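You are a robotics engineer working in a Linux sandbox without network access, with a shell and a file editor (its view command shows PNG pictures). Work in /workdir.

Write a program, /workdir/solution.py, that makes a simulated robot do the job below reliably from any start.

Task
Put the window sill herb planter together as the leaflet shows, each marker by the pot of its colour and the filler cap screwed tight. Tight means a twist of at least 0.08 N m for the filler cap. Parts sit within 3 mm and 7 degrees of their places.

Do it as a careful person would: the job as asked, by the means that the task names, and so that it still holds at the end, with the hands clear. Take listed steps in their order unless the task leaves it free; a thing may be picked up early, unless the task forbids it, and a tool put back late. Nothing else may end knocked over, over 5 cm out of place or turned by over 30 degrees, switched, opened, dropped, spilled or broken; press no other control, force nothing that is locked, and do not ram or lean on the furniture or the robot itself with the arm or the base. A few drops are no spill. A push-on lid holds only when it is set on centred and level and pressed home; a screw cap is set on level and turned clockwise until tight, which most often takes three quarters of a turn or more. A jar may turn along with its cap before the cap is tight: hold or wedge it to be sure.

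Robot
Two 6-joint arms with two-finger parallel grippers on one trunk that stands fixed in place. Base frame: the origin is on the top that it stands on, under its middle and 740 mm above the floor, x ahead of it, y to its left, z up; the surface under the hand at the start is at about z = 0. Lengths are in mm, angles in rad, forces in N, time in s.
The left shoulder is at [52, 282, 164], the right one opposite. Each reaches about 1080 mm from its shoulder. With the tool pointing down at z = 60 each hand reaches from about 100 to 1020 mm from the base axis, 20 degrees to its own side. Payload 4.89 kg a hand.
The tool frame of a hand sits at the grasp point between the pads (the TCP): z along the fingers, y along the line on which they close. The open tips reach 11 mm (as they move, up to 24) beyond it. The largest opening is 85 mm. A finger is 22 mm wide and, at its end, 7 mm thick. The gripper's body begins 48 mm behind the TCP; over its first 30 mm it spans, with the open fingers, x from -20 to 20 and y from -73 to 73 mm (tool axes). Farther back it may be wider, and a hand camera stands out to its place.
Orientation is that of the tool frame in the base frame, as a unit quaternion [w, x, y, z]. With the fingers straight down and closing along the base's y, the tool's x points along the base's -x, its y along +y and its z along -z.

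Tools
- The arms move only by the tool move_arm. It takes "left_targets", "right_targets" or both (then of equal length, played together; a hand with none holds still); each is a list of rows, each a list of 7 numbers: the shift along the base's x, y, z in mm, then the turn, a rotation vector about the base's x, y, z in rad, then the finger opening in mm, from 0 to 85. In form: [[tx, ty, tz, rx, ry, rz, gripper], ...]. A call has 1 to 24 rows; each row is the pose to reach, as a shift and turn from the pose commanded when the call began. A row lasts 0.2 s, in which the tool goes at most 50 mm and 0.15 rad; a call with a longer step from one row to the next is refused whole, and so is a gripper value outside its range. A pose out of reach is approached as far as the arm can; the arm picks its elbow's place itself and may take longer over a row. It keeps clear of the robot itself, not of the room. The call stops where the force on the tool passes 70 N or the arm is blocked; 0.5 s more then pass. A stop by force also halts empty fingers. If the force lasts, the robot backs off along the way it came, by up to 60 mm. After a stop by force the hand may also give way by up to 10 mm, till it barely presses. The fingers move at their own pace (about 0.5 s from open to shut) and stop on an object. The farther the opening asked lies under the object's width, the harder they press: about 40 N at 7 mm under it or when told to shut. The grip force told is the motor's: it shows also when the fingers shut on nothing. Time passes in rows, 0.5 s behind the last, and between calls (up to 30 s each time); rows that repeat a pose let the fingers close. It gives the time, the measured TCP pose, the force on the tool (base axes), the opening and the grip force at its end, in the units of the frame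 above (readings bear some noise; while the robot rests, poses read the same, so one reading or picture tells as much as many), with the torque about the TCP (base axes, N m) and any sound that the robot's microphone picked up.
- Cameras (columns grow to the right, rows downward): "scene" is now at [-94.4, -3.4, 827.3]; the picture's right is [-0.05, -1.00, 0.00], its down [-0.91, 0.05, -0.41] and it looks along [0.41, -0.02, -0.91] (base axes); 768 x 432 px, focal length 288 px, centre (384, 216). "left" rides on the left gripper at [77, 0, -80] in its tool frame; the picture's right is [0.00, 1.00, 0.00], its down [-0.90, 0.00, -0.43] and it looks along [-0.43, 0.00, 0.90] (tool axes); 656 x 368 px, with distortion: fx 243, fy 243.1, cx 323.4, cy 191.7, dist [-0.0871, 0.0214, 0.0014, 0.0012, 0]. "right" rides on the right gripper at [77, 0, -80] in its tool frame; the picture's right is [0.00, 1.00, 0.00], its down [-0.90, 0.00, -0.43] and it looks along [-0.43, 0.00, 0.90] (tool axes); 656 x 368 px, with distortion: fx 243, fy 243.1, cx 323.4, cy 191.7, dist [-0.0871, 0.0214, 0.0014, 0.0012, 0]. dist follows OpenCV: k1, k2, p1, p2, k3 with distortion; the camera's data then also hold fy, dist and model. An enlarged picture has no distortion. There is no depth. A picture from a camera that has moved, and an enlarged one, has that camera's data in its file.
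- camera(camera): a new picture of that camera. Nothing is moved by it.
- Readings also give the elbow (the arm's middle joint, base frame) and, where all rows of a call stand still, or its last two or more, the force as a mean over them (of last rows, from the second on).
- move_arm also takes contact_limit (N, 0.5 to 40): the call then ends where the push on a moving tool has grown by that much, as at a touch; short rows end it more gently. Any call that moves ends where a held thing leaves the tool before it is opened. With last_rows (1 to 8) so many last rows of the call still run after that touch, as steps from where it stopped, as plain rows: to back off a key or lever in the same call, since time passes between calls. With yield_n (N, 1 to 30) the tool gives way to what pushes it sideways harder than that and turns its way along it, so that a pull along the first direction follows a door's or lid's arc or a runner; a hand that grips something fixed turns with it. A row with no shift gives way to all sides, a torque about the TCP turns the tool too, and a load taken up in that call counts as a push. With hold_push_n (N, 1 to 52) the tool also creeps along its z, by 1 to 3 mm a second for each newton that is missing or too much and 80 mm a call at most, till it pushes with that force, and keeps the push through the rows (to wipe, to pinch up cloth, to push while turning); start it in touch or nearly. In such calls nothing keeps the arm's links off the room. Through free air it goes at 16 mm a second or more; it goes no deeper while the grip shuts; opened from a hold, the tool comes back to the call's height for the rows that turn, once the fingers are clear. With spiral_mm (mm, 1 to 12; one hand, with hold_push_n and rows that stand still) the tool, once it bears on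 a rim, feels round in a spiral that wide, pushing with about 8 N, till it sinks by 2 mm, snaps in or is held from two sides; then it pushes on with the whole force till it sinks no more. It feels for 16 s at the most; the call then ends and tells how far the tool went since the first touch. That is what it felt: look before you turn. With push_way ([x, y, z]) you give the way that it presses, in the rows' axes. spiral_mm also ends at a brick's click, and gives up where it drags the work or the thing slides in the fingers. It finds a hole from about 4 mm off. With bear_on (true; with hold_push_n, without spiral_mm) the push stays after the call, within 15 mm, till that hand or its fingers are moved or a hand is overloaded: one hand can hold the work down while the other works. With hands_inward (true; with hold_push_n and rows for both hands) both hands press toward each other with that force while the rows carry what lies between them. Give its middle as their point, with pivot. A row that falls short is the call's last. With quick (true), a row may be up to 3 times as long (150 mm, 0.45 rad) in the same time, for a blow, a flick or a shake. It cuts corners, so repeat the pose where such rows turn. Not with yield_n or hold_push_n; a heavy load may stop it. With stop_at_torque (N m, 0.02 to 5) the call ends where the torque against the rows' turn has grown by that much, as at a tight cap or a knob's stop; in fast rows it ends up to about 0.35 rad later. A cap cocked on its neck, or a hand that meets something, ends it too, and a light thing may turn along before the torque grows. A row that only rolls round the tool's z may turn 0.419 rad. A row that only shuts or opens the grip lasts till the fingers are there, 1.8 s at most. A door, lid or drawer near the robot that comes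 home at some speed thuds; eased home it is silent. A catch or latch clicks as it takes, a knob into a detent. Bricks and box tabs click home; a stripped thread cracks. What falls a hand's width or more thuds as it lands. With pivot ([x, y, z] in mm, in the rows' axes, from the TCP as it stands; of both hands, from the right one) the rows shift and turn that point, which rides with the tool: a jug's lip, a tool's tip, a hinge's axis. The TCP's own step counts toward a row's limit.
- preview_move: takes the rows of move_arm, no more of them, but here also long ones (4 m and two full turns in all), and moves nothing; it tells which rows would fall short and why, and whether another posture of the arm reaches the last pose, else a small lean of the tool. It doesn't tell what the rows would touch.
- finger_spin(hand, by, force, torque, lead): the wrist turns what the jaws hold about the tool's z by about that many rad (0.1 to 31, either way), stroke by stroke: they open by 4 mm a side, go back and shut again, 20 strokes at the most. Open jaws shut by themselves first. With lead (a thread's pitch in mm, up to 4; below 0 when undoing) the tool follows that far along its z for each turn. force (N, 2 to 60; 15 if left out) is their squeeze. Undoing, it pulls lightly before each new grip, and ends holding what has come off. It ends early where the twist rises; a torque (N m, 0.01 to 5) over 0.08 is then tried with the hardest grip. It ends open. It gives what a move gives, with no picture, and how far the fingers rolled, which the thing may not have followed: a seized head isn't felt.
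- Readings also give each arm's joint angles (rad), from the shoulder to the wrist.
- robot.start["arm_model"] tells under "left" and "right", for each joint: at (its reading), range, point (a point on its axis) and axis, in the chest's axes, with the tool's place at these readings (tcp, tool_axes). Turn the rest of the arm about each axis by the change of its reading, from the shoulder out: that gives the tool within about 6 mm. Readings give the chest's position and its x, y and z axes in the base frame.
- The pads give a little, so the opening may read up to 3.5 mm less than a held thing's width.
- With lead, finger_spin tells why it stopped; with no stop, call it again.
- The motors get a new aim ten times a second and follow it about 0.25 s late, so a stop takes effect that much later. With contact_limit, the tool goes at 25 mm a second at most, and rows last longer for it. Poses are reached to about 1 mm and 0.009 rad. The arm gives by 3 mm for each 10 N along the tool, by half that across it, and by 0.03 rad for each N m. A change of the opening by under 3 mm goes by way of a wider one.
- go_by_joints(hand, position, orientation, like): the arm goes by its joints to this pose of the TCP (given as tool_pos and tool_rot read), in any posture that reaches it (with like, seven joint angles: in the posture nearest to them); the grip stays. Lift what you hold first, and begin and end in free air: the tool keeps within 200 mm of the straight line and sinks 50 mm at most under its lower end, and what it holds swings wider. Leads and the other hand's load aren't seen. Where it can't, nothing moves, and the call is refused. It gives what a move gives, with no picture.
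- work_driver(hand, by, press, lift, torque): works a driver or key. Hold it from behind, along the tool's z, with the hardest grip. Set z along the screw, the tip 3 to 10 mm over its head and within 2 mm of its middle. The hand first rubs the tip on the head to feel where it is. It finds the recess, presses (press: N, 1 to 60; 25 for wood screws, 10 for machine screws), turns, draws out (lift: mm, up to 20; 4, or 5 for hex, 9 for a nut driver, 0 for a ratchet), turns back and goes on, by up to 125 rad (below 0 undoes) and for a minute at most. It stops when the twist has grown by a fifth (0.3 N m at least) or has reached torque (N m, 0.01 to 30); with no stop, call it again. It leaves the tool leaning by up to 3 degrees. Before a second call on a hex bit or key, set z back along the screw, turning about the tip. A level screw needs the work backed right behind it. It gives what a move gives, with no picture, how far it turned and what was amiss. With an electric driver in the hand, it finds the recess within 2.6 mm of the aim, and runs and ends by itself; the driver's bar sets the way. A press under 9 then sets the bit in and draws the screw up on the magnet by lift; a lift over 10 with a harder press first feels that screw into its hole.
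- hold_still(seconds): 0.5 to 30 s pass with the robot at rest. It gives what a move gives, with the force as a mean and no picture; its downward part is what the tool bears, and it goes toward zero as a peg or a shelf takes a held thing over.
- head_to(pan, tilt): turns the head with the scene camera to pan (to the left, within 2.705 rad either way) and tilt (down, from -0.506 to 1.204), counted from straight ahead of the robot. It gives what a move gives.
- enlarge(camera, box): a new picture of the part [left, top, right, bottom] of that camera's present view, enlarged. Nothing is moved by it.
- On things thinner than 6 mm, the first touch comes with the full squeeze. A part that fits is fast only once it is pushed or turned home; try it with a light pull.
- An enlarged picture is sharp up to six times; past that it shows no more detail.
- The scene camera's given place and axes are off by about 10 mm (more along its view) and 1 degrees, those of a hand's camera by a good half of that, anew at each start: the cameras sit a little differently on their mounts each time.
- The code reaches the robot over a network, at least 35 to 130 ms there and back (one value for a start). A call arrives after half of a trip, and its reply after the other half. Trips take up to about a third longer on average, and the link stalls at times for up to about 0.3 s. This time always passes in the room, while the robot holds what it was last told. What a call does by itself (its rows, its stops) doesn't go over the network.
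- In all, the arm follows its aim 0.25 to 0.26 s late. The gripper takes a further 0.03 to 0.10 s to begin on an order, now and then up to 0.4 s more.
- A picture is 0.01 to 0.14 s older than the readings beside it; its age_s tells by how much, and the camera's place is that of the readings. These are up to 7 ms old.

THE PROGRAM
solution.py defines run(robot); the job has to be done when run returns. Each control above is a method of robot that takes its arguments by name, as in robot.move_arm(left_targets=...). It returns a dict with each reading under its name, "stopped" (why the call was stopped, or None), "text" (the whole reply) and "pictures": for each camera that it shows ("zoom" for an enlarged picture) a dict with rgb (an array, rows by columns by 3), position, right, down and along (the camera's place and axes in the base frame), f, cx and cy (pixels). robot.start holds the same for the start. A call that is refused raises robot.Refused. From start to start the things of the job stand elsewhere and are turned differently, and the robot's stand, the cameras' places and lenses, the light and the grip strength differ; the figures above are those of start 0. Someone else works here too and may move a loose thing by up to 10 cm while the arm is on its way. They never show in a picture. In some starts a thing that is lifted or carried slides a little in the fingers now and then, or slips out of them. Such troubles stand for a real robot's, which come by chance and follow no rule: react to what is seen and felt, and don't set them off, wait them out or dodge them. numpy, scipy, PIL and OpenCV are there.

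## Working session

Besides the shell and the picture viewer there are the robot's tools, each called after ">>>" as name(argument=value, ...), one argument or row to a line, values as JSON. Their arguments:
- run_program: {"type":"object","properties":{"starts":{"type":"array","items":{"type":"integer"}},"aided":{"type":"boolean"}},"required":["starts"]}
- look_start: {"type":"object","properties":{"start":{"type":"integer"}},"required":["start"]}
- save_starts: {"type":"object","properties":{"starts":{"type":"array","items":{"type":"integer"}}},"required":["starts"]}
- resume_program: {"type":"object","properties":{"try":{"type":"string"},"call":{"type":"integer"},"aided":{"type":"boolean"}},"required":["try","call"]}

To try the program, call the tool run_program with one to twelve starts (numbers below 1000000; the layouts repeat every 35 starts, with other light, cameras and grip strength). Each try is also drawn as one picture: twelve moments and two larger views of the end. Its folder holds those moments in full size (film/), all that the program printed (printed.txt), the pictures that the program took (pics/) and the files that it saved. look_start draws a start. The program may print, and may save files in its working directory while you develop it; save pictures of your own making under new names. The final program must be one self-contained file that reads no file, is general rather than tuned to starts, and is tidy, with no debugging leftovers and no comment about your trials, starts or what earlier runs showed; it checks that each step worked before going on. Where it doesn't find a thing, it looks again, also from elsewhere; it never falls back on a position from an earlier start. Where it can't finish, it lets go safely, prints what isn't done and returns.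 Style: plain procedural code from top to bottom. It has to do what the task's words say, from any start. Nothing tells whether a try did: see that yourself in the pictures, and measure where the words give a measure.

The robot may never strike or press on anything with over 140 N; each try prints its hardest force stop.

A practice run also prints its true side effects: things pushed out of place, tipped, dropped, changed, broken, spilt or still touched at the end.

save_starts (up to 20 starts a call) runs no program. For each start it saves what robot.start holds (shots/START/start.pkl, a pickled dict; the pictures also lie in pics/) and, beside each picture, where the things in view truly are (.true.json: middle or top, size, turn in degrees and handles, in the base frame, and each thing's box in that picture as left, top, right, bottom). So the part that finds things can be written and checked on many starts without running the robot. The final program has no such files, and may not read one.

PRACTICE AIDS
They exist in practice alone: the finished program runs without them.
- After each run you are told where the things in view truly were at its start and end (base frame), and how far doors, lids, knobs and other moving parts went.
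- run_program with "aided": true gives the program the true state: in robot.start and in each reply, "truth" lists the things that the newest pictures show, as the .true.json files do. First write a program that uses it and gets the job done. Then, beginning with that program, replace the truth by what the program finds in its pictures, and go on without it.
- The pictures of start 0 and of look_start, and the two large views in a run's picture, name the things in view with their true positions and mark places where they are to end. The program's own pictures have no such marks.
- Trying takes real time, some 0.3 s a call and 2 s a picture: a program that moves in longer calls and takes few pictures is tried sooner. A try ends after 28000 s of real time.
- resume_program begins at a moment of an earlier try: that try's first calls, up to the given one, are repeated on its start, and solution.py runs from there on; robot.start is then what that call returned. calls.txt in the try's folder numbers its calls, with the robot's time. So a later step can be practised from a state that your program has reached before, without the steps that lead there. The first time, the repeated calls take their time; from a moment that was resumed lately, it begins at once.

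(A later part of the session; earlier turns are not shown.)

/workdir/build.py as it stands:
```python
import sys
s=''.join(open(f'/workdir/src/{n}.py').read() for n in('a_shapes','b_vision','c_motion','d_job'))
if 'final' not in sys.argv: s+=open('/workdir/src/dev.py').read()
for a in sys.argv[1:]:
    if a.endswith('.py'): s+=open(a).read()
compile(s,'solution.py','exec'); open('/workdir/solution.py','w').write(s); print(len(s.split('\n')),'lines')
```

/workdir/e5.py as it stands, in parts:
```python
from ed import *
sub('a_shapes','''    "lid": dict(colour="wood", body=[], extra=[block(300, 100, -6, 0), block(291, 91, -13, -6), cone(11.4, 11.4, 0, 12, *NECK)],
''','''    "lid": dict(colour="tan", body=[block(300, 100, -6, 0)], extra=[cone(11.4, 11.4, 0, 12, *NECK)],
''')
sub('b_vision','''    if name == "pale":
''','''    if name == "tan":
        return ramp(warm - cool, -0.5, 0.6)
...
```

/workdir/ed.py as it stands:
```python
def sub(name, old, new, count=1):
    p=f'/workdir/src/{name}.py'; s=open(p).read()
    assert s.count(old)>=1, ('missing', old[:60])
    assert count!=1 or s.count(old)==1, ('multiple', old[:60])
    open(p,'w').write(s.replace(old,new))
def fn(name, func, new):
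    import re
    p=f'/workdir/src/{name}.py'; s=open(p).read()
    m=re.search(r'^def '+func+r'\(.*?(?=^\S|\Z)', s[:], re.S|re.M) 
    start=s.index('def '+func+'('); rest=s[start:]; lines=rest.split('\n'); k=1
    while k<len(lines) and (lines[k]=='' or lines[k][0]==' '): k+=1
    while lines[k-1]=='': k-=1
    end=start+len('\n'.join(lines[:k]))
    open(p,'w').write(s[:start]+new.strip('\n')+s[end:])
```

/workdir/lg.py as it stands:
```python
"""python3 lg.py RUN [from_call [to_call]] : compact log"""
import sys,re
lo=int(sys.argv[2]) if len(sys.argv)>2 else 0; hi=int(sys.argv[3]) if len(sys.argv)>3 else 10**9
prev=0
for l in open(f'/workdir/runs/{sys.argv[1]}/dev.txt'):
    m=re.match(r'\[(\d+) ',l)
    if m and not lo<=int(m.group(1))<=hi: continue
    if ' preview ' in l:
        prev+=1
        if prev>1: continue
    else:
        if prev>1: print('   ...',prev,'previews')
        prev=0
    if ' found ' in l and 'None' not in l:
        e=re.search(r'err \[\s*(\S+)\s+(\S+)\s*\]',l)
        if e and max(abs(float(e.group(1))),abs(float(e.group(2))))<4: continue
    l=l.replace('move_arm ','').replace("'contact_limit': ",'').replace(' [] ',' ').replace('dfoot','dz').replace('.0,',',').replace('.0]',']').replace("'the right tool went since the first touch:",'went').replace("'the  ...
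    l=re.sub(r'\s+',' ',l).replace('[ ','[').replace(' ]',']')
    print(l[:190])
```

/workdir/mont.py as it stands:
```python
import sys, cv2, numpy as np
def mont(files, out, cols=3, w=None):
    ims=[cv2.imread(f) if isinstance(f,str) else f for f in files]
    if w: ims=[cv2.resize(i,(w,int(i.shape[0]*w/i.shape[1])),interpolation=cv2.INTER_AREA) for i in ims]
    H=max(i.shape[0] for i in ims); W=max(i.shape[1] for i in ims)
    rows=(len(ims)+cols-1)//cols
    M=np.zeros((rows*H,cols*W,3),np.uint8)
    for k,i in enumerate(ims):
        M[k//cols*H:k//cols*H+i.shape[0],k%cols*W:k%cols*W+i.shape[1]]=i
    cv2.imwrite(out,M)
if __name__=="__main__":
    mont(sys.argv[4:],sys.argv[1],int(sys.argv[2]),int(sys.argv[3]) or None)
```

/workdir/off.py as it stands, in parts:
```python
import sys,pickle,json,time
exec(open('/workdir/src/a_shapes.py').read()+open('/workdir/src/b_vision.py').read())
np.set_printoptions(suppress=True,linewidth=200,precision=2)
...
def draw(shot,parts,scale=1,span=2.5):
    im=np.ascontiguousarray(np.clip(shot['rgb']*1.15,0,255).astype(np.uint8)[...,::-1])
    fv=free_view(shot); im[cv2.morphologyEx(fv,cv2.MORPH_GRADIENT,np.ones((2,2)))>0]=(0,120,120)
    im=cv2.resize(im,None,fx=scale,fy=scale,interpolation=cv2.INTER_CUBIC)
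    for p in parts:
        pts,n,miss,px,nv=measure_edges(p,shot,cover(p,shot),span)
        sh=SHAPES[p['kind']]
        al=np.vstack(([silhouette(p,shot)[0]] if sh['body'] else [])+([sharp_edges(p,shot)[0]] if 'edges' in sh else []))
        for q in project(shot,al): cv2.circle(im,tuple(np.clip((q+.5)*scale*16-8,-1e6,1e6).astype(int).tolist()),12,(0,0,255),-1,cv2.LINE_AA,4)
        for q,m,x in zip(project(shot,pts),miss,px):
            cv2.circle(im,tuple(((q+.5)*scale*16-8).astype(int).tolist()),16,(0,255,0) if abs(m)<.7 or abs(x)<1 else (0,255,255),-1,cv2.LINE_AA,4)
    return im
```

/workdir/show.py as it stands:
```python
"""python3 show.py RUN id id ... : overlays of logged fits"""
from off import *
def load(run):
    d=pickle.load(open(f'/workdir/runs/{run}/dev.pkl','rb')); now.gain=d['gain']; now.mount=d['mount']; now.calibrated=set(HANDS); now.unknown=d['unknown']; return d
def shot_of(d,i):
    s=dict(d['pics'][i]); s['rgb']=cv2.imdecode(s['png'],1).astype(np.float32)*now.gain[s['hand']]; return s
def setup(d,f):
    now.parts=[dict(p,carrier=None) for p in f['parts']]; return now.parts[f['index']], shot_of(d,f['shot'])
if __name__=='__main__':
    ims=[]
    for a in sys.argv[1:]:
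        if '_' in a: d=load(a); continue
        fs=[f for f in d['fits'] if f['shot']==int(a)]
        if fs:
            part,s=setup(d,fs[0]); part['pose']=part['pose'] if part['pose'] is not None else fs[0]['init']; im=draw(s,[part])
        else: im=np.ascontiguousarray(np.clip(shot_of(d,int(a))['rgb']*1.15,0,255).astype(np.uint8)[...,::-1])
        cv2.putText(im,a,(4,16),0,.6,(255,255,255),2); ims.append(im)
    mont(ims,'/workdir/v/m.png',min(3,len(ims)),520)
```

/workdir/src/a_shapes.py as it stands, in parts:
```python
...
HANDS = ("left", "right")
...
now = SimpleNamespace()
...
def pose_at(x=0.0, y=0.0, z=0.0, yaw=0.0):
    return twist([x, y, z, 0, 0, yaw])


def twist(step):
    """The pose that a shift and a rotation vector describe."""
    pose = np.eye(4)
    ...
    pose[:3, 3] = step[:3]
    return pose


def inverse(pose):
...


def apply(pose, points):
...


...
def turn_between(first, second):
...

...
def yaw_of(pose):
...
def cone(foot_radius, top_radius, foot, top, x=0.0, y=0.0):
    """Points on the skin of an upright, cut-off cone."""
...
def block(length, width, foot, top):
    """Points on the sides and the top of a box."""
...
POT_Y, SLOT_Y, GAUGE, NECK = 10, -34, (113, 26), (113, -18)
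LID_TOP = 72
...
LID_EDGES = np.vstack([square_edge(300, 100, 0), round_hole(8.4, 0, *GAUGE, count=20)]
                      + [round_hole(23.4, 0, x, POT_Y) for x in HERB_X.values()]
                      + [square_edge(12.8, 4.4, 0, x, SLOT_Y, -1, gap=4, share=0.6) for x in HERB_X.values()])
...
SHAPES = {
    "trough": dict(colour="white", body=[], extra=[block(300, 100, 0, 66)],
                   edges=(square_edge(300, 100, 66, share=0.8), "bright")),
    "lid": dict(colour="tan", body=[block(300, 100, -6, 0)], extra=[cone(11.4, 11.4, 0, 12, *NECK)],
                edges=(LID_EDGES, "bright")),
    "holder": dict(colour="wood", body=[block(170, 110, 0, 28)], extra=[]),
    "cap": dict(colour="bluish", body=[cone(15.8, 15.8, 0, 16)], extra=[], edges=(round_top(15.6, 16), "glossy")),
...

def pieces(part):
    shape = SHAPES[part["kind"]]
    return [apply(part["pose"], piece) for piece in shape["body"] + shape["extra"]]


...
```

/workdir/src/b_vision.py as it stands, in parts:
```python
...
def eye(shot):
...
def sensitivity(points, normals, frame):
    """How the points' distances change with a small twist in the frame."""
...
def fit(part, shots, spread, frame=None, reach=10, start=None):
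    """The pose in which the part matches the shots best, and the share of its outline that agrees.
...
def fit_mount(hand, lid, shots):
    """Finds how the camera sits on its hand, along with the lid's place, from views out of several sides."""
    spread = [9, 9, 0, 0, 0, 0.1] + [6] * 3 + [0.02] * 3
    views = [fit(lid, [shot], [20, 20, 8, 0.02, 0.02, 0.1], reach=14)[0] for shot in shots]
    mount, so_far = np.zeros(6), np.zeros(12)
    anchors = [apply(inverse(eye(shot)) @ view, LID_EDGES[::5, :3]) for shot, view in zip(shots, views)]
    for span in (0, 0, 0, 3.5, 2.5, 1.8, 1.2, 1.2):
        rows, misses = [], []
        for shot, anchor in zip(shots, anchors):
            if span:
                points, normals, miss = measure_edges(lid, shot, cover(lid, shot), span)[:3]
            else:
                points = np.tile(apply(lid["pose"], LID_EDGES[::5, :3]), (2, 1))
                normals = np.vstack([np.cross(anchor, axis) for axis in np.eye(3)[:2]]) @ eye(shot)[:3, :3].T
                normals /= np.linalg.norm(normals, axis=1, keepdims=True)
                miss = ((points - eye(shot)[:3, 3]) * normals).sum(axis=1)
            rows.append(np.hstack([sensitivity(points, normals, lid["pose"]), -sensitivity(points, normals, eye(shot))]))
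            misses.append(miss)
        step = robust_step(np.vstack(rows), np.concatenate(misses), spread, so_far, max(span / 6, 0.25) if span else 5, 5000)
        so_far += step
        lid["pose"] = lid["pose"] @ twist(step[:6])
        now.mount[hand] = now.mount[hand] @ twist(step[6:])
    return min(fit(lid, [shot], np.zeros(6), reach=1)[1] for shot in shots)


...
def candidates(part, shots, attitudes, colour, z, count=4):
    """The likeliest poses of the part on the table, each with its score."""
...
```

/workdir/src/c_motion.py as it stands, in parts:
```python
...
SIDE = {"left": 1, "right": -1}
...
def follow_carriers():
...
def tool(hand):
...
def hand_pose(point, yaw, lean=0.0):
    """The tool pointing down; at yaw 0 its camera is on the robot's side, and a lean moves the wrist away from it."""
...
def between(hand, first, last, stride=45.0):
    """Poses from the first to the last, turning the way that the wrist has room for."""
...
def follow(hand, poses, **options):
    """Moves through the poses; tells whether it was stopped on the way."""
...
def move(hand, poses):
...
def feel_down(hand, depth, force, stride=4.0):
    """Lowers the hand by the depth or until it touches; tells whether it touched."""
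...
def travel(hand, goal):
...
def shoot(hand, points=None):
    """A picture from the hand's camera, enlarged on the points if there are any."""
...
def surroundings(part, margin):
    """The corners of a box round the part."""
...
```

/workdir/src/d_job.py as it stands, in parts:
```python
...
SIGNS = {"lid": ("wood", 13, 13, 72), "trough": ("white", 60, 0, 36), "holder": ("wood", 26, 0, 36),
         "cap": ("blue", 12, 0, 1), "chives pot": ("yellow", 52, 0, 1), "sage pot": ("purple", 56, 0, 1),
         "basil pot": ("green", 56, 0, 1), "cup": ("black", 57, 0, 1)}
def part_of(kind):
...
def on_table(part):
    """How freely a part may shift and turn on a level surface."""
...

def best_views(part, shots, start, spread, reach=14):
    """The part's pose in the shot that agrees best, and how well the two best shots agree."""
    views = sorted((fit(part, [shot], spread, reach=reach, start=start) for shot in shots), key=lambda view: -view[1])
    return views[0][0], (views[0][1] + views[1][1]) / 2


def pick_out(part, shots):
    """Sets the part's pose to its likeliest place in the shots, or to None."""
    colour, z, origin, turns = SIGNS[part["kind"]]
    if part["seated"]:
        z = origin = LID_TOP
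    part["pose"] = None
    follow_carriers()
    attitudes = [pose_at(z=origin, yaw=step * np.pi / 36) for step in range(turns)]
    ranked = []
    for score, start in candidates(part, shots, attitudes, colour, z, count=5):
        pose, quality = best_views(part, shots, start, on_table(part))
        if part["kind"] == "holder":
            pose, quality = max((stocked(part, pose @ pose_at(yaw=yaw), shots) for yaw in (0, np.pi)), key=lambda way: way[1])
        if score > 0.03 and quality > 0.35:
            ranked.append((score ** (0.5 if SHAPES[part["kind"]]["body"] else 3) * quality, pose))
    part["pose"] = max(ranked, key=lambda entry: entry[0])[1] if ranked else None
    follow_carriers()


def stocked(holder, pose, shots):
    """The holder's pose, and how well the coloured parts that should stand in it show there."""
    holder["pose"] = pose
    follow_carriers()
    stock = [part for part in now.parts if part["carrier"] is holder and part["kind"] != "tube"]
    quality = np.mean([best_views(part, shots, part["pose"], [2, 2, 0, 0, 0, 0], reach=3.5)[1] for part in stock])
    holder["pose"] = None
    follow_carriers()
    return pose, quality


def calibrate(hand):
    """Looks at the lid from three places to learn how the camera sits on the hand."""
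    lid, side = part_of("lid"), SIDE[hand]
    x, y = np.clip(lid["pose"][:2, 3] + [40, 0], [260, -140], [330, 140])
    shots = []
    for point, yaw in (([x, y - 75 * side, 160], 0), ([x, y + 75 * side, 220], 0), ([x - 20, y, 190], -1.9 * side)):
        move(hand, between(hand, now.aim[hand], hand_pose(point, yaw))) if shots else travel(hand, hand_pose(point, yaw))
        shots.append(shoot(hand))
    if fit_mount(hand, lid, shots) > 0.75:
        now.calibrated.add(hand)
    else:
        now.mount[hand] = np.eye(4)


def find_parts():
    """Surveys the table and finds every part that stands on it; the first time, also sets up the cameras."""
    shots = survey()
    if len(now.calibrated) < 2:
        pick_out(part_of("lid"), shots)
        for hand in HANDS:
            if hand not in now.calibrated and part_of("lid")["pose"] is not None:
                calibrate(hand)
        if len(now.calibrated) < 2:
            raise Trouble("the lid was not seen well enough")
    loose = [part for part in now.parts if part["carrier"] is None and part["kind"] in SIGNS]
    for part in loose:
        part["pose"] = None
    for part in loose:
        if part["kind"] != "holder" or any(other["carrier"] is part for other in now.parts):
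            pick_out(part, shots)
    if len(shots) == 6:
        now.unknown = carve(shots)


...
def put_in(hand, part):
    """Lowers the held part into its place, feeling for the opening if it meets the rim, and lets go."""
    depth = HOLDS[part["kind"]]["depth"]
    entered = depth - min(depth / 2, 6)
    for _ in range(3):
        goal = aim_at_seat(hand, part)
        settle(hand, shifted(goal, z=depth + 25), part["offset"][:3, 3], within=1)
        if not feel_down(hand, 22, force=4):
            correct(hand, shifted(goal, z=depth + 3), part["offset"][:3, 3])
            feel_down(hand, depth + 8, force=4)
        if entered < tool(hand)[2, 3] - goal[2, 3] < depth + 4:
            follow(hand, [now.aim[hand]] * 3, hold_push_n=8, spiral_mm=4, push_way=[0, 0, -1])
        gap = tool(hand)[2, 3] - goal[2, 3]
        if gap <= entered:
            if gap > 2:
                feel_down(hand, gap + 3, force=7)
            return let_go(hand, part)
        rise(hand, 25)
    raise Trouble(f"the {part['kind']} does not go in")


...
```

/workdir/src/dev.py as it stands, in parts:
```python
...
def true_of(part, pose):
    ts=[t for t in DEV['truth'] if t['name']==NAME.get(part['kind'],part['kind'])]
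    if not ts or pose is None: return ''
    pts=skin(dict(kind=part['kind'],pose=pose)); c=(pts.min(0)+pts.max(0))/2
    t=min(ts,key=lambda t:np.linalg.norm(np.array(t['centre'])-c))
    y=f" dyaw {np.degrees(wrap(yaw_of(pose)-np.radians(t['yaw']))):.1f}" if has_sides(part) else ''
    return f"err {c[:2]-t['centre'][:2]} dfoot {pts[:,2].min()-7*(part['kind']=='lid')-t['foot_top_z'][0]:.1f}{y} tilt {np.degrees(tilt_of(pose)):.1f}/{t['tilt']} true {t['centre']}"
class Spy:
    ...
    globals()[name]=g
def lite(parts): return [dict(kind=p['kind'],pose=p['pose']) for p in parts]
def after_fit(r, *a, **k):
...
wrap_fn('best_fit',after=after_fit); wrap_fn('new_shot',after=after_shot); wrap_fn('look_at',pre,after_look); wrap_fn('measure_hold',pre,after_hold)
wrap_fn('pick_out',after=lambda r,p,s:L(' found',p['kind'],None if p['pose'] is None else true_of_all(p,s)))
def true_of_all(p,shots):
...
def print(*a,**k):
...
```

View /workdir/v/m.png

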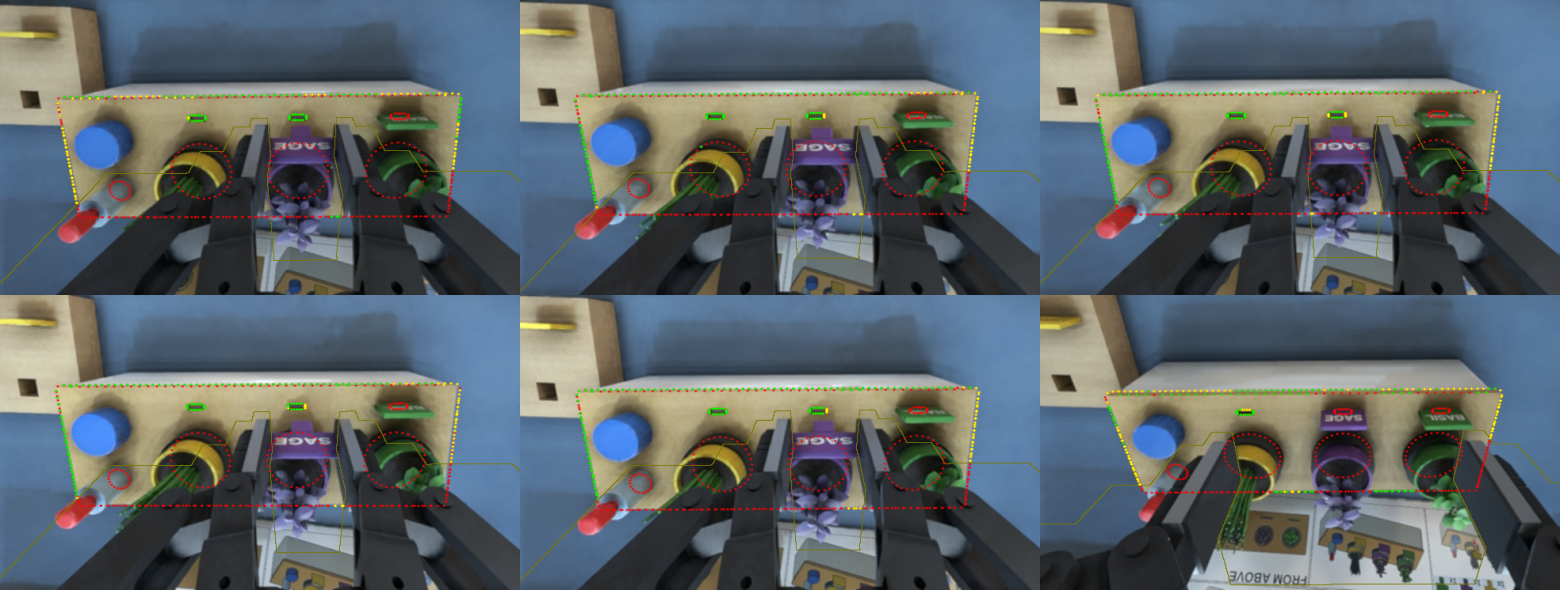

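```bash
cd /workdir && python3 lg.py 017_start1 | grep -E "mount|look . lid" | cut -c1-150 | awk 'NR<4 || NR>14'
```

```text
[22 41s] mount left 0.98 [-1.6 -2. 6.1] [10.8 8.5 -5.1] lid [182.9 -15.] 93.83 
[29 55s] mount right 0.92 [-3. 0.6 3.2] [7.2 -6.7 8.2] lid [182.4 -15.] 93.65 
[31 68s] look r lid OK [0.89] moved [-2.7 -0.1 -0.] err [-0.6 0.2] dz -0.0 dyaw -0.5 tilt 0.0/0 true [182, -15, 13] # 12 
[147 282s] look l lid OK [0.85] moved [-0.1 0.6 -0.] err [0.3 0.] dz -0.0 dyaw 0.2 tilt 0.0/0 true [337, -23, 72] # 42 
[157 295s] look l lid OK [0.98] moved [0.1 -0.3 -0.] err [0.4 -0.2] dz -0.0 dyaw 0.2 tilt 0.0/0 true [337, -23, 72] # 43 
[169 308s] look l lid OK [0.93] moved [-0.3 0.1 0.] err [0.1 -0.1] dz -0.0 dyaw 0.2 tilt 0.0/0 true [337, -23, 72] # 48 
[179 322s] look l lid OK [0.98] moved [0.4 -0.1 -0.] err [0.5 -0.2] dz -0.0 dyaw 0.2 tilt 0.0/0 true [337, -23, 72] # 49 
[190 337s] look l lid OK [0.89] moved [-0.1 -0.1 -0.] err [0.5 -0.3] dz -0.0 dyaw 0.2 tilt 0.0/0 true [337, -23, 72] # 54 
[198 349s] look l lid OK [0.97] moved [0.5 0. -0.] err [0.9 -0.2] dz -0.0 dyaw 0.2 tilt 0.0/0 true [337, -23, 72] # 55 
[209 364s] look l lid OK [0.88] moved [-0.4 -0.1 -0.] err [0.5 -0.3] dz -0.0 dyaw 0.2 tilt 0.0/0 true [337, -23, 72] # 60 
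[217 375s] look l lid OK [0.96] moved [0. 0.1 -0.] err [0.6 -0.2] dz -0.0 dyaw 0.2 tilt 0.0/0 true [337, -23, 72] # 61 
[228 388s] look l lid OK [0.91] moved [-0.4 -0.1 0.] err [0.2 -0.2] dz -0.0 dyaw 0.2 tilt 0.0/0 true [337, -23, 72] # 66 
[240 404s] look l lid OK [0.98] moved [0.1 -0.2 -0.] err [0.3 -0.4] dz -0.0 dyaw 0.2 tilt 0.0/0 true [337, -23, 72] # 67 
[252 420s] look l lid OK [0.93] moved [-0.1 0.2 0.] err [0.2 -0.2] dz -0.0 dyaw 0.2 tilt 0.0/0 true [337, -23, 72] # 72 
[260 433s] look l lid OK [1] moved [0.3 -0.1 -0.] err [0.6 -0.4] dz -0.0 dyaw 0.2 tilt 0.0/0 true [337, -23, 72] # 73 
[273 451s] look r lid OK [0.83] moved [-0.7 0.2 -0.] err [-0.2 -0.2] dz -0.0 dyaw 0.0 tilt 0.0/0 true [337, -23, 72] # 78 
[284 469s] look r lid OK [0.7] moved [0.3 -0.4 -0.] err [-1.9 -0.6] dz -0.0 dyaw -0.2 tilt 0.0/0 true [339, -23, 72] # 79 
[297 489s] look r lid FAIL [0.37] moved [0.7 0.2 -0.] err [-1.2 -0.4] dz -0.0 dyaw -0.1 tilt 0.0/0 true [339, -23, 72] # 84 
[308 515s] look r lid FAIL [0.42] moved [-1.4 -2.8 -0.] err [-0.8 0.1] dz -0.0 dyaw -0.0 tilt 0.0/0 true [339, -23, 72] # 89 
[319 540s] look r lid FAIL [0.42] moved [-1.3 -2.6 -0.] err [-1. 0.3] dz -0.0 dyaw -0.1 tilt 0.0/0 true [339, -23, 72] # 94 
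[330 566s] look r lid FAIL [0.42] moved [-1.3 -2.5 -0.] err [-0.9 0.3] dz -0.0 dyaw 0.0 tilt 0.0/0 true [339, -23, 72] # 99 
[341 592s] look r lid OK [0.48] moved [-1. -2.2 -0.] err [-0.6 0.2] dz -0.0 dyaw -0.1 tilt 0.0/0 true [339, -23, 72] # 104 
[353 610s] look r lid FAIL [0.44] moved [-2.2 0.4 -0.] err [-1.7 -0.3] dz -0.0 dyaw -0.3 tilt 0.0/0 true [338, -22, 72] # 105 
```

```bash
cd /workdir && cat > t21.py <<'EOF'
from show import *
ims=[]
for run in sys.argv[1:]:
  d=load(run); old=dict(d['mount'])
  for h,ids in(('left',(6,7,8)),('right',(9,10,11))):
    shots=[shot_of(d,i) for i in ids]; t=[t for s in shots for t in s['truth'] if t['name']=='planter lid'][0]
    now.mount={k:np.eye(4) for k in HANDS}; now.calibrated=set()
    lid=dict(kind='lid',pose=pose_at(t['centre'][0]+3,t['centre'][1]-3,13,np.radians(t['yaw'])),carrier=None); now.parts=[lid]
    q=fit_mount(h,lid,shots); m=now.mount[h]
    # judge on later lid looks with z free
    now.calibrated=set(HANDS); dz={}
    for name,mm in(('old',old[h]),('new',m)):
        now.mount[h]=mm; z=[]
        for f in d['fits']:
            if f['kind']=='lid' and f['tag']=='look' and d['pics'][f['shot']]['hand']==h and f['init'][2,3]>60:
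                part,s=setup(d,f); part['pose']=f['init']; p,qq=fit(part,[s],[8,8,5,.02,.02,.1],reach=3.5); z.append([p[2,3]-72,*(turn_between(pose_at(yaw=yaw_of(p)),p)[:2]*1000),qq])
        dz[name]=np.median(z,axis=0)
    print(run,h,round(q,2),'old',old[h][:3,3].round(1),'new',m[:3,3].round(1),(turn_between(old[h],m)*1000).round(1),'| dz,tilt,q old',dz['old'],'new',dz['new'])
    if run.endswith('start1'):
        now.parts=[lid]; now.mount[h]=m
        for s in shots: ims.append(draw(s,[lid]))
if ims: mont(ims[:6],'v/m.png',3,520)
EOF
python3 t21.py 017_start{0,1,3,5,6,7,8,9}
```

```text
017_start0 left 0.98 old [-0.   1.6 -2.5] new [-0.   1.6 -2.4] [ 0.2 -0.   0. ] | dz,tilt,q old [-0.   -0.19  0.62  0.93] new [-0.03 -0.18  0.69  0.93]
017_start0 right 0.99 old [-0.1  6.3 -2.4] new [-0.   6.5 -2.3] [ 1.2 -0.3  0.4] | dz,tilt,q old [-0.08  0.07  0.47  0.93] new [-0.24 -0.03  1.85  0.93]
017_start1 left 0.99 old [-1.6 -2.   6.1] new [-1.6 -2.2  6. ] [-0.6 -0.1  0.2] | dz,tilt,q old [-0.05 -0.23  1.11  0.96] new [-0.02 -0.2   0.06  0.96]
017_start1 right 0.86 old [-3.   0.6  3.2] new [-2.1 -0.8  3.3] [-4.4 -2.6 -0.6] | dz,tilt,q old [-1.45 -1.57  7.84  0.92] new [-1.42 -3.93  3.37  0.92]
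017_start3 left 0.99 old [0.5 2.9 9.4] new [0.5 3.6 9.9] [ 3.2  0.4 -1.3] | dz,tilt,q old [-0.03 -1.36  1.17  0.91] new [-0.47 -1.33  4.15  0.91]
017_start3 right 0.97 old [ -2.6  -3.1 -14.8] new [ -2.5  -2.9 -14.7] [ 0.9 -0.2  0.3] | dz,tilt,q old [-0.27 -0.81  2.15  0.86] new [-0.42 -0.84  2.94  0.86]
017_start5 left 0.87 old [ 4.   4.6 -4.2] new [ 3.9  4.6 -4.2] [ 0.2  0.3 -0.3] | dz,tilt,q old [-0.42  0.49  0.86  0.96] new [-0.45  0.61  0.79  0.95]
017_start5 right 0.9 old [  0.1  -3.3 -10.1] new [ -0.   -3.5 -10.2] [-0.7  0.2 -0.7] | dz,tilt,q old [-0.2  -0.72  4.    0.94] new [-0.13 -0.78  3.32  0.95]
017_start6 left 0.98 old [-4.3  5.2  6.3] new [-4.3  5.2  6.5] [ 0.6  0.  -0.2] | dz,tilt,q old [-0.27 -0.16  1.18  0.98] new [-0.57 -0.18  1.59  0.98]
017_start6 right 0.99 old [-6.5  2.3  8.2] new [-6.5  2.2  8.2] [-0.4  0.1 -0.1] | dz,tilt,q old [-0.03 -0.38  0.12  0.95] new [-0.04 -0.35 -0.21  0.95]
017_start7 left 0.98 old [ 2.6  2.6 -3.7] new [ 2.5  3.8 -2.9] [ 4.9  0.6 -1.5] | dz,tilt,q old [-0.1  -1.12  4.45  0.95] new [-0.71 -0.91  9.21  0.95]
017_start7 right 0.99 old [-1.8  6.7 -3. ] new [-1.6  8.  -2.2] [ 5.2 -1.   1.7] | dz,tilt,q old [0.21 1.61 3.04 0.96] new [-0.45  1.87  7.98  0.96]
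017_start8 left 0.99 old [2.2 0.6 4.7] new [2.3 0.6 4.8] [ 0.5 -0.1 -0.2] | dz,tilt,q old [-0.15 -0.71  0.36  0.98] new [-0.24 -0.93  0.83  0.98]
017_start8 right 0.99 old [-0.1  0.  -4.6] new [-0.1  0.1 -4.5] [ 0.3 -0.2  0.2] | dz,tilt,q old [-0.2   0.34  0.34  0.94] new [-0.31  0.17  0.56  0.94]
017_start9 left 0.99 old [-0.6 -2.7  3. ] new [-0.7 -2.1  3.4] [ 2.6  0.6 -0.9] | dz,tilt,q old [-0.17 -0.44  0.98  0.96] new [-0.44  0.06  3.58  0.96]
017_start9 right 1.0 old [-2.4  2.5 -3.9] new [-2.3  3.4 -3.4] [ 3.5 -0.6  1.1] | dz,tilt,q old [-0.07  1.29  1.79  0.95] new [-0.64  1.33  5.18  0.95]
```

View /workdir/v/m.png

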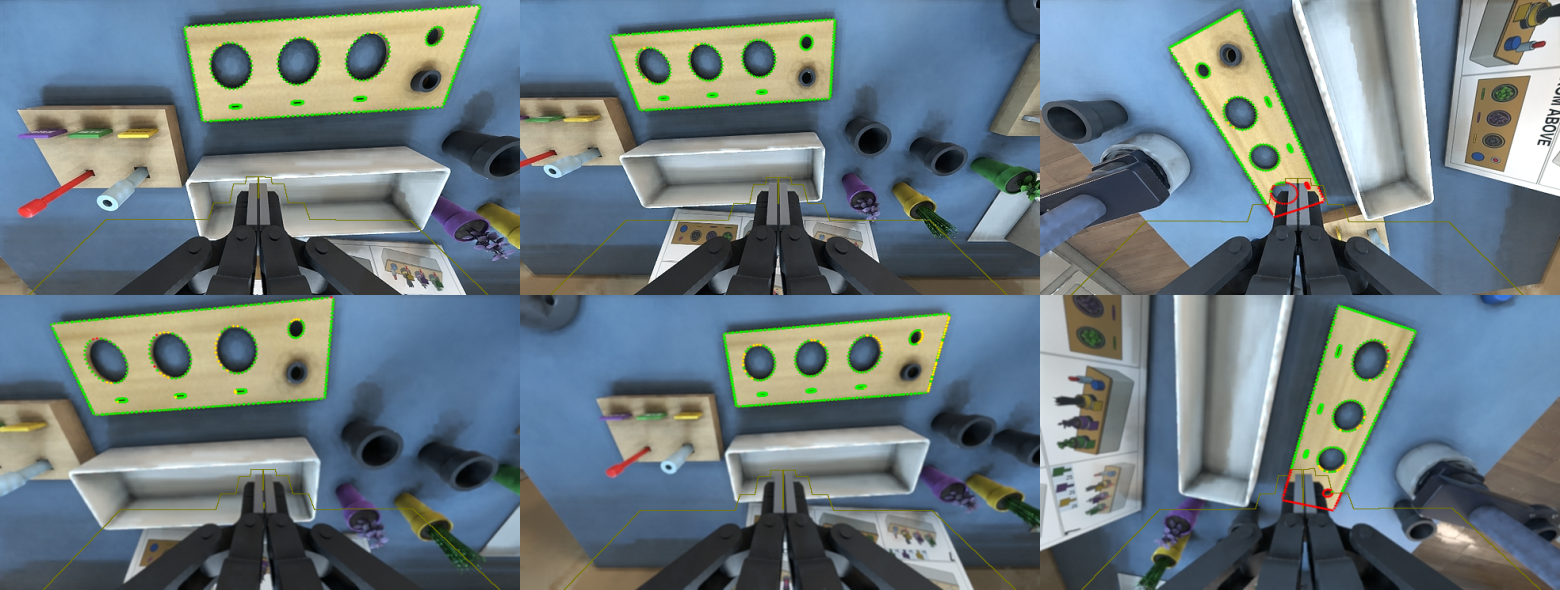

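```bash
cd /workdir && cat > e6.py <<'EOF'
from ed import *
sub('a_shapes','''    "lid": dict(colour="tan", body=[block(300, 100, -6, 0)], extra=[cone(11.4, 11.4, 0, 12, *NECK)],
                edges=(LID_EDGES, "bright")),
''','''    "lid": dict(colour="wood", body=[], extra=[block(300, 100, -6, 0), block(291, 91, -13, -6), cone(11.4, 11.4, 0, 12, *NECK)],
                edges=(LID_EDGES, "bright")),
    "seated lid": dict(colour="tan", body=[block(300, 100, -6, 0)], extra=[cone(11.4, 11.4, 0, 12, *NECK)],
                       edges=(LID_EDGES, "bright")),
''')
sub('a_shapes','''def pieces(part):
    shape = SHAPES[part["kind"]]
''','''def shape_of(part):
    return SHAPES["seated lid" if part["kind"] == "lid" and part.get("seated") else part["kind"]]


def pieces(part):
    shape = shape_of(part)
''')
sub('b_vision','SHAPES[part["kind"]]','shape_of(part)',0)
sub('b_vision','''    spread = [9, 9, 0, 0, 0, 0.1] + [6] * 3 + [0.02] * 3
''','''    spread = [9, 9, 0, 0, 0, 0.1] + [6] * 3 + [0.02] * 3 + [0.5]
''')
sub('b_vision','mount, so_far = np.zeros(6), np.zeros(12)','so_far = np.zeros(13)')
sub('b_vision','''            rows.append(np.hstack([sensitivity(points, normals, lid["pose"]), -sensitivity(points, normals, eye(shot))]))
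            misses.append(miss)
''','''            blur = apply(inverse(eye(shot)), points)[:, 2:] / shot["f"] * (span > 0)
            rows.append(np.hstack([sensitivity(points, normals, lid["pose"]), -sensitivity(points, normals, eye(shot)), blur]))
            misses.append(miss + blur[:, 0] * so_far[12])
''')
sub('b_vision','twist(step[6:])','twist(step[6:12])')
sub('b_vision','''    return min(fit(lid, [shot], np.zeros(6), reach=1)''','''    now.dbg = so_far[12]
    return min(fit(lid, [shot], np.zeros(6), reach=1)''')
sub('dev',"-7*(part['kind']=='lid')","")
sub('dev',"dict(kind=p['kind'],pose=p['pose'])","dict(kind=p['kind'],pose=p['pose'],seated=p['seated'])")
EOF
python3 e6.py; sed -i "s/print(run,h,round(q,2),/print(run,h,round(q,2),'bias',round(now.dbg,2),/" t21.py; sed -i "s/sh=SHAPES\[p\['kind'\]\]/sh=shape_of(p)/" off.py; python3 t21.py 017_start{1,3,5,7}
```

```text
017_start1 left 0.98 bias 0.05 old [-1.6 -2.   6.1] new [-1.7 -1.9  6. ] [ 0.1  0.1 -0.1] | dz,tilt,q old [-0.07 -0.04  0.92  0.96] new [ 0.   -0.02  0.98  0.96]
017_start1 right 0.95 bias 0.42 old [-3.   0.6  3.2] new [-3.4 -0.8  1.6] [-6.7  1.3 -0.7] | dz,tilt,q old [-1.42 -1.38  7.97  0.91] new [ 0.42 -0.15  1.53  0.91]
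017_start3 left 0.98 bias 0.18 old [0.5 2.9 9.4] new [0.5 2.2 8.8] [-3.  -0.4  1. ] | dz,tilt,q old [-0.05 -1.16  1.63  0.89] new [ 0.45 -1.48 -1.13  0.88]
017_start3 right 0.95 bias 0.16 old [ -2.6  -3.1 -14.8] new [ -2.8  -3.6 -15.3] [-2.4  0.8 -0.6] | dz,tilt,q old [-0.26 -0.94  1.75  0.8 ] new [ 0.22 -0.46 -0.57  0.8 ]
017_start5 left 0.8 bias 0.14 old [ 4.   4.6 -4.2] new [ 3.8  4.8 -4.3] [ 0.5  0.4 -0.2] | dz,tilt,q old [-0.45  0.6   3.61  0.98] new [-0.3   0.85  4.12  0.98]
017_start5 right 0.89 bias 0.12 old [  0.1  -3.3 -10.1] new [  0.3  -3.2 -10.2] [ 0.1 -0.4 -0.1] | dz,tilt,q old [-0.2  -0.68  3.8   0.95] new [-0.12 -1.15  3.92  0.95]
017_start7 left 0.98 bias 0.2 old [ 2.6  2.6 -3.7] new [ 2.6  1.7 -4.3] [-3.5 -0.5  1.3] | dz,tilt,q old [-0.13 -1.02  4.4   0.99] new [ 0.37 -1.22  1.26  0.99]
017_start7 right 0.98 bias 0.17 old [-1.8  6.7 -3. ] new [-2.   5.5 -3.6] [-4.8  1.5 -1.5] | dz,tilt,q old [0.21 1.68 3.06 0.97] new [ 0.8   2.01 -1.54  0.97]
```

```bash
cd /workdir && sed -i "s/run.endswith('start1')/run==sys.argv[1]/" t21.py && python3 t21.py 017_start5 >/dev/null
```

```text
(no output)
```

View /workdir/v/m.png

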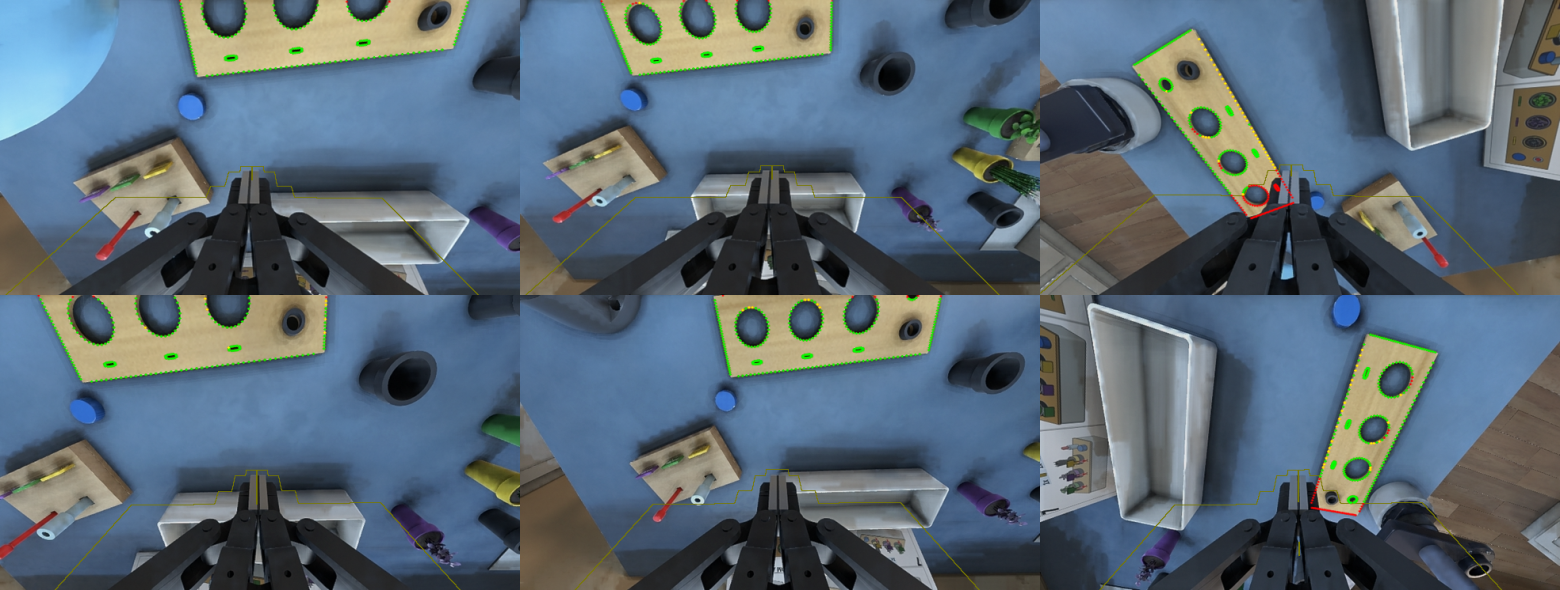

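```bash
cd /workdir && cat > e7.py <<'EOF'
from ed import *
sub('b_vision','''    now.dbg = so_far[12]
''','')
fn('d_job','calibrate','''
def calibrate(hand):
    """Looks at the lid from three places to learn how the camera sits on the hand."""
    lid, side = part_of("lid"), SIDE[hand]
    x, y = np.clip(lid["pose"][:2, 3] + [40, 0], [260, -140], [330, 140])
    lean = np.clip((x - lid["pose"][0, 3] - 40) / 250, 0, 0.4)
    shots = []
    for pose in (hand_pose([x, y - 75 * side, 160], 0, lean), hand_pose([x, y + 75 * side, 220], 0, lean),
                 hand_pose([x - 20, y, 190], -1.9 * side)):
        move(hand, between(hand, now.aim[hand], pose)) if shots else travel(hand, pose)
        shots.append(shoot(hand, surroundings(lid, 25)))
    if fit_mount(hand, lid, shots) > 0.65:
        now.calibrated.add(hand)
    else:
        now.mount[hand] = np.eye(4)
''')
sub('d_job','''    loose = [part for part in now.parts if part["carrier"] is None and part["kind"] in SIGNS]
''','''    whole = len(shots) == 6
    loose = [part for part in now.parts if part["carrier"] is None and part["kind"] in SIGNS and (whole or part["pose"] is None)]
''')
sub('d_job','''    if len(shots) == 6:
        now.unknown''','''    if whole:
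        now.unknown''')
fn('d_job','best_views','''
def best_views(part, shots, spread, reach=14):
    """The part's pose in the shot that agrees best, and how well the two best shots agree."""
    views = sorted((fit(part, [shot], spread, reach=reach) for shot in shots), key=lambda view: -view[1])
    return views[0][0], (views[0][1] + views[1][1]) / 2


def place(part, pose):
    part["pose"] = pose
    follow_carriers()
''')
fn('d_job','pick_out','''
def pick_out(part, shots):
    """Sets the part's pose to its likeliest place in the shots, or to None."""
    colour, z, origin, turns = SIGNS[part["kind"]]
    if part["seated"]:
        z = origin = LID_TOP
    place(part, None)
    attitudes = [pose_at(z=origin, yaw=step * np.pi / 36) for step in range(turns)]
    ranked = []
    for score, start in candidates(part, shots, attitudes, colour, z, count=5):
        place(part, start)
        pose, quality = best_views(part, shots, on_table(part))
        if part["kind"] == "holder":
            pose, quality = max((stocked(part, pose @ pose_at(yaw=yaw), shots) for yaw in (0, np.pi)), key=lambda way: way[1])
        if score > 0.03 and quality > 0.35:
            ranked.append((score ** (3 if part["kind"] in ("lid", "trough") else 0.5) * quality, pose))
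    place(part, max(ranked, key=lambda entry: entry[0])[1] if ranked else None)
''')
fn('d_job','stocked','''
def stocked(holder, pose, shots):
    """The holder's pose, and how well the coloured parts that should stand in it show there."""
    place(holder, pose)
    stock = [part for part in now.parts if part["carrier"] is holder and part["kind"] != "tube"]
    return pose, np.mean([best_views(part, shots, [2, 2, 0, 0, 0, 0], reach=3.5)[1] for part in stock])
''')
sub('d_job','''        if entered < tool(hand)[2, 3] - goal[2, 3] < depth + 4:
            follow(''','''        if entered < tool(hand)[2, 3] - goal[2, 3] < depth + 4:
            feel_down(hand, depth + 8, force=9)
        if entered < tool(hand)[2, 3] - goal[2, 3] < depth + 4:
            follow(''')
EOF
python3 e7.py && python3 build.py
```

```text
1291 lines
```

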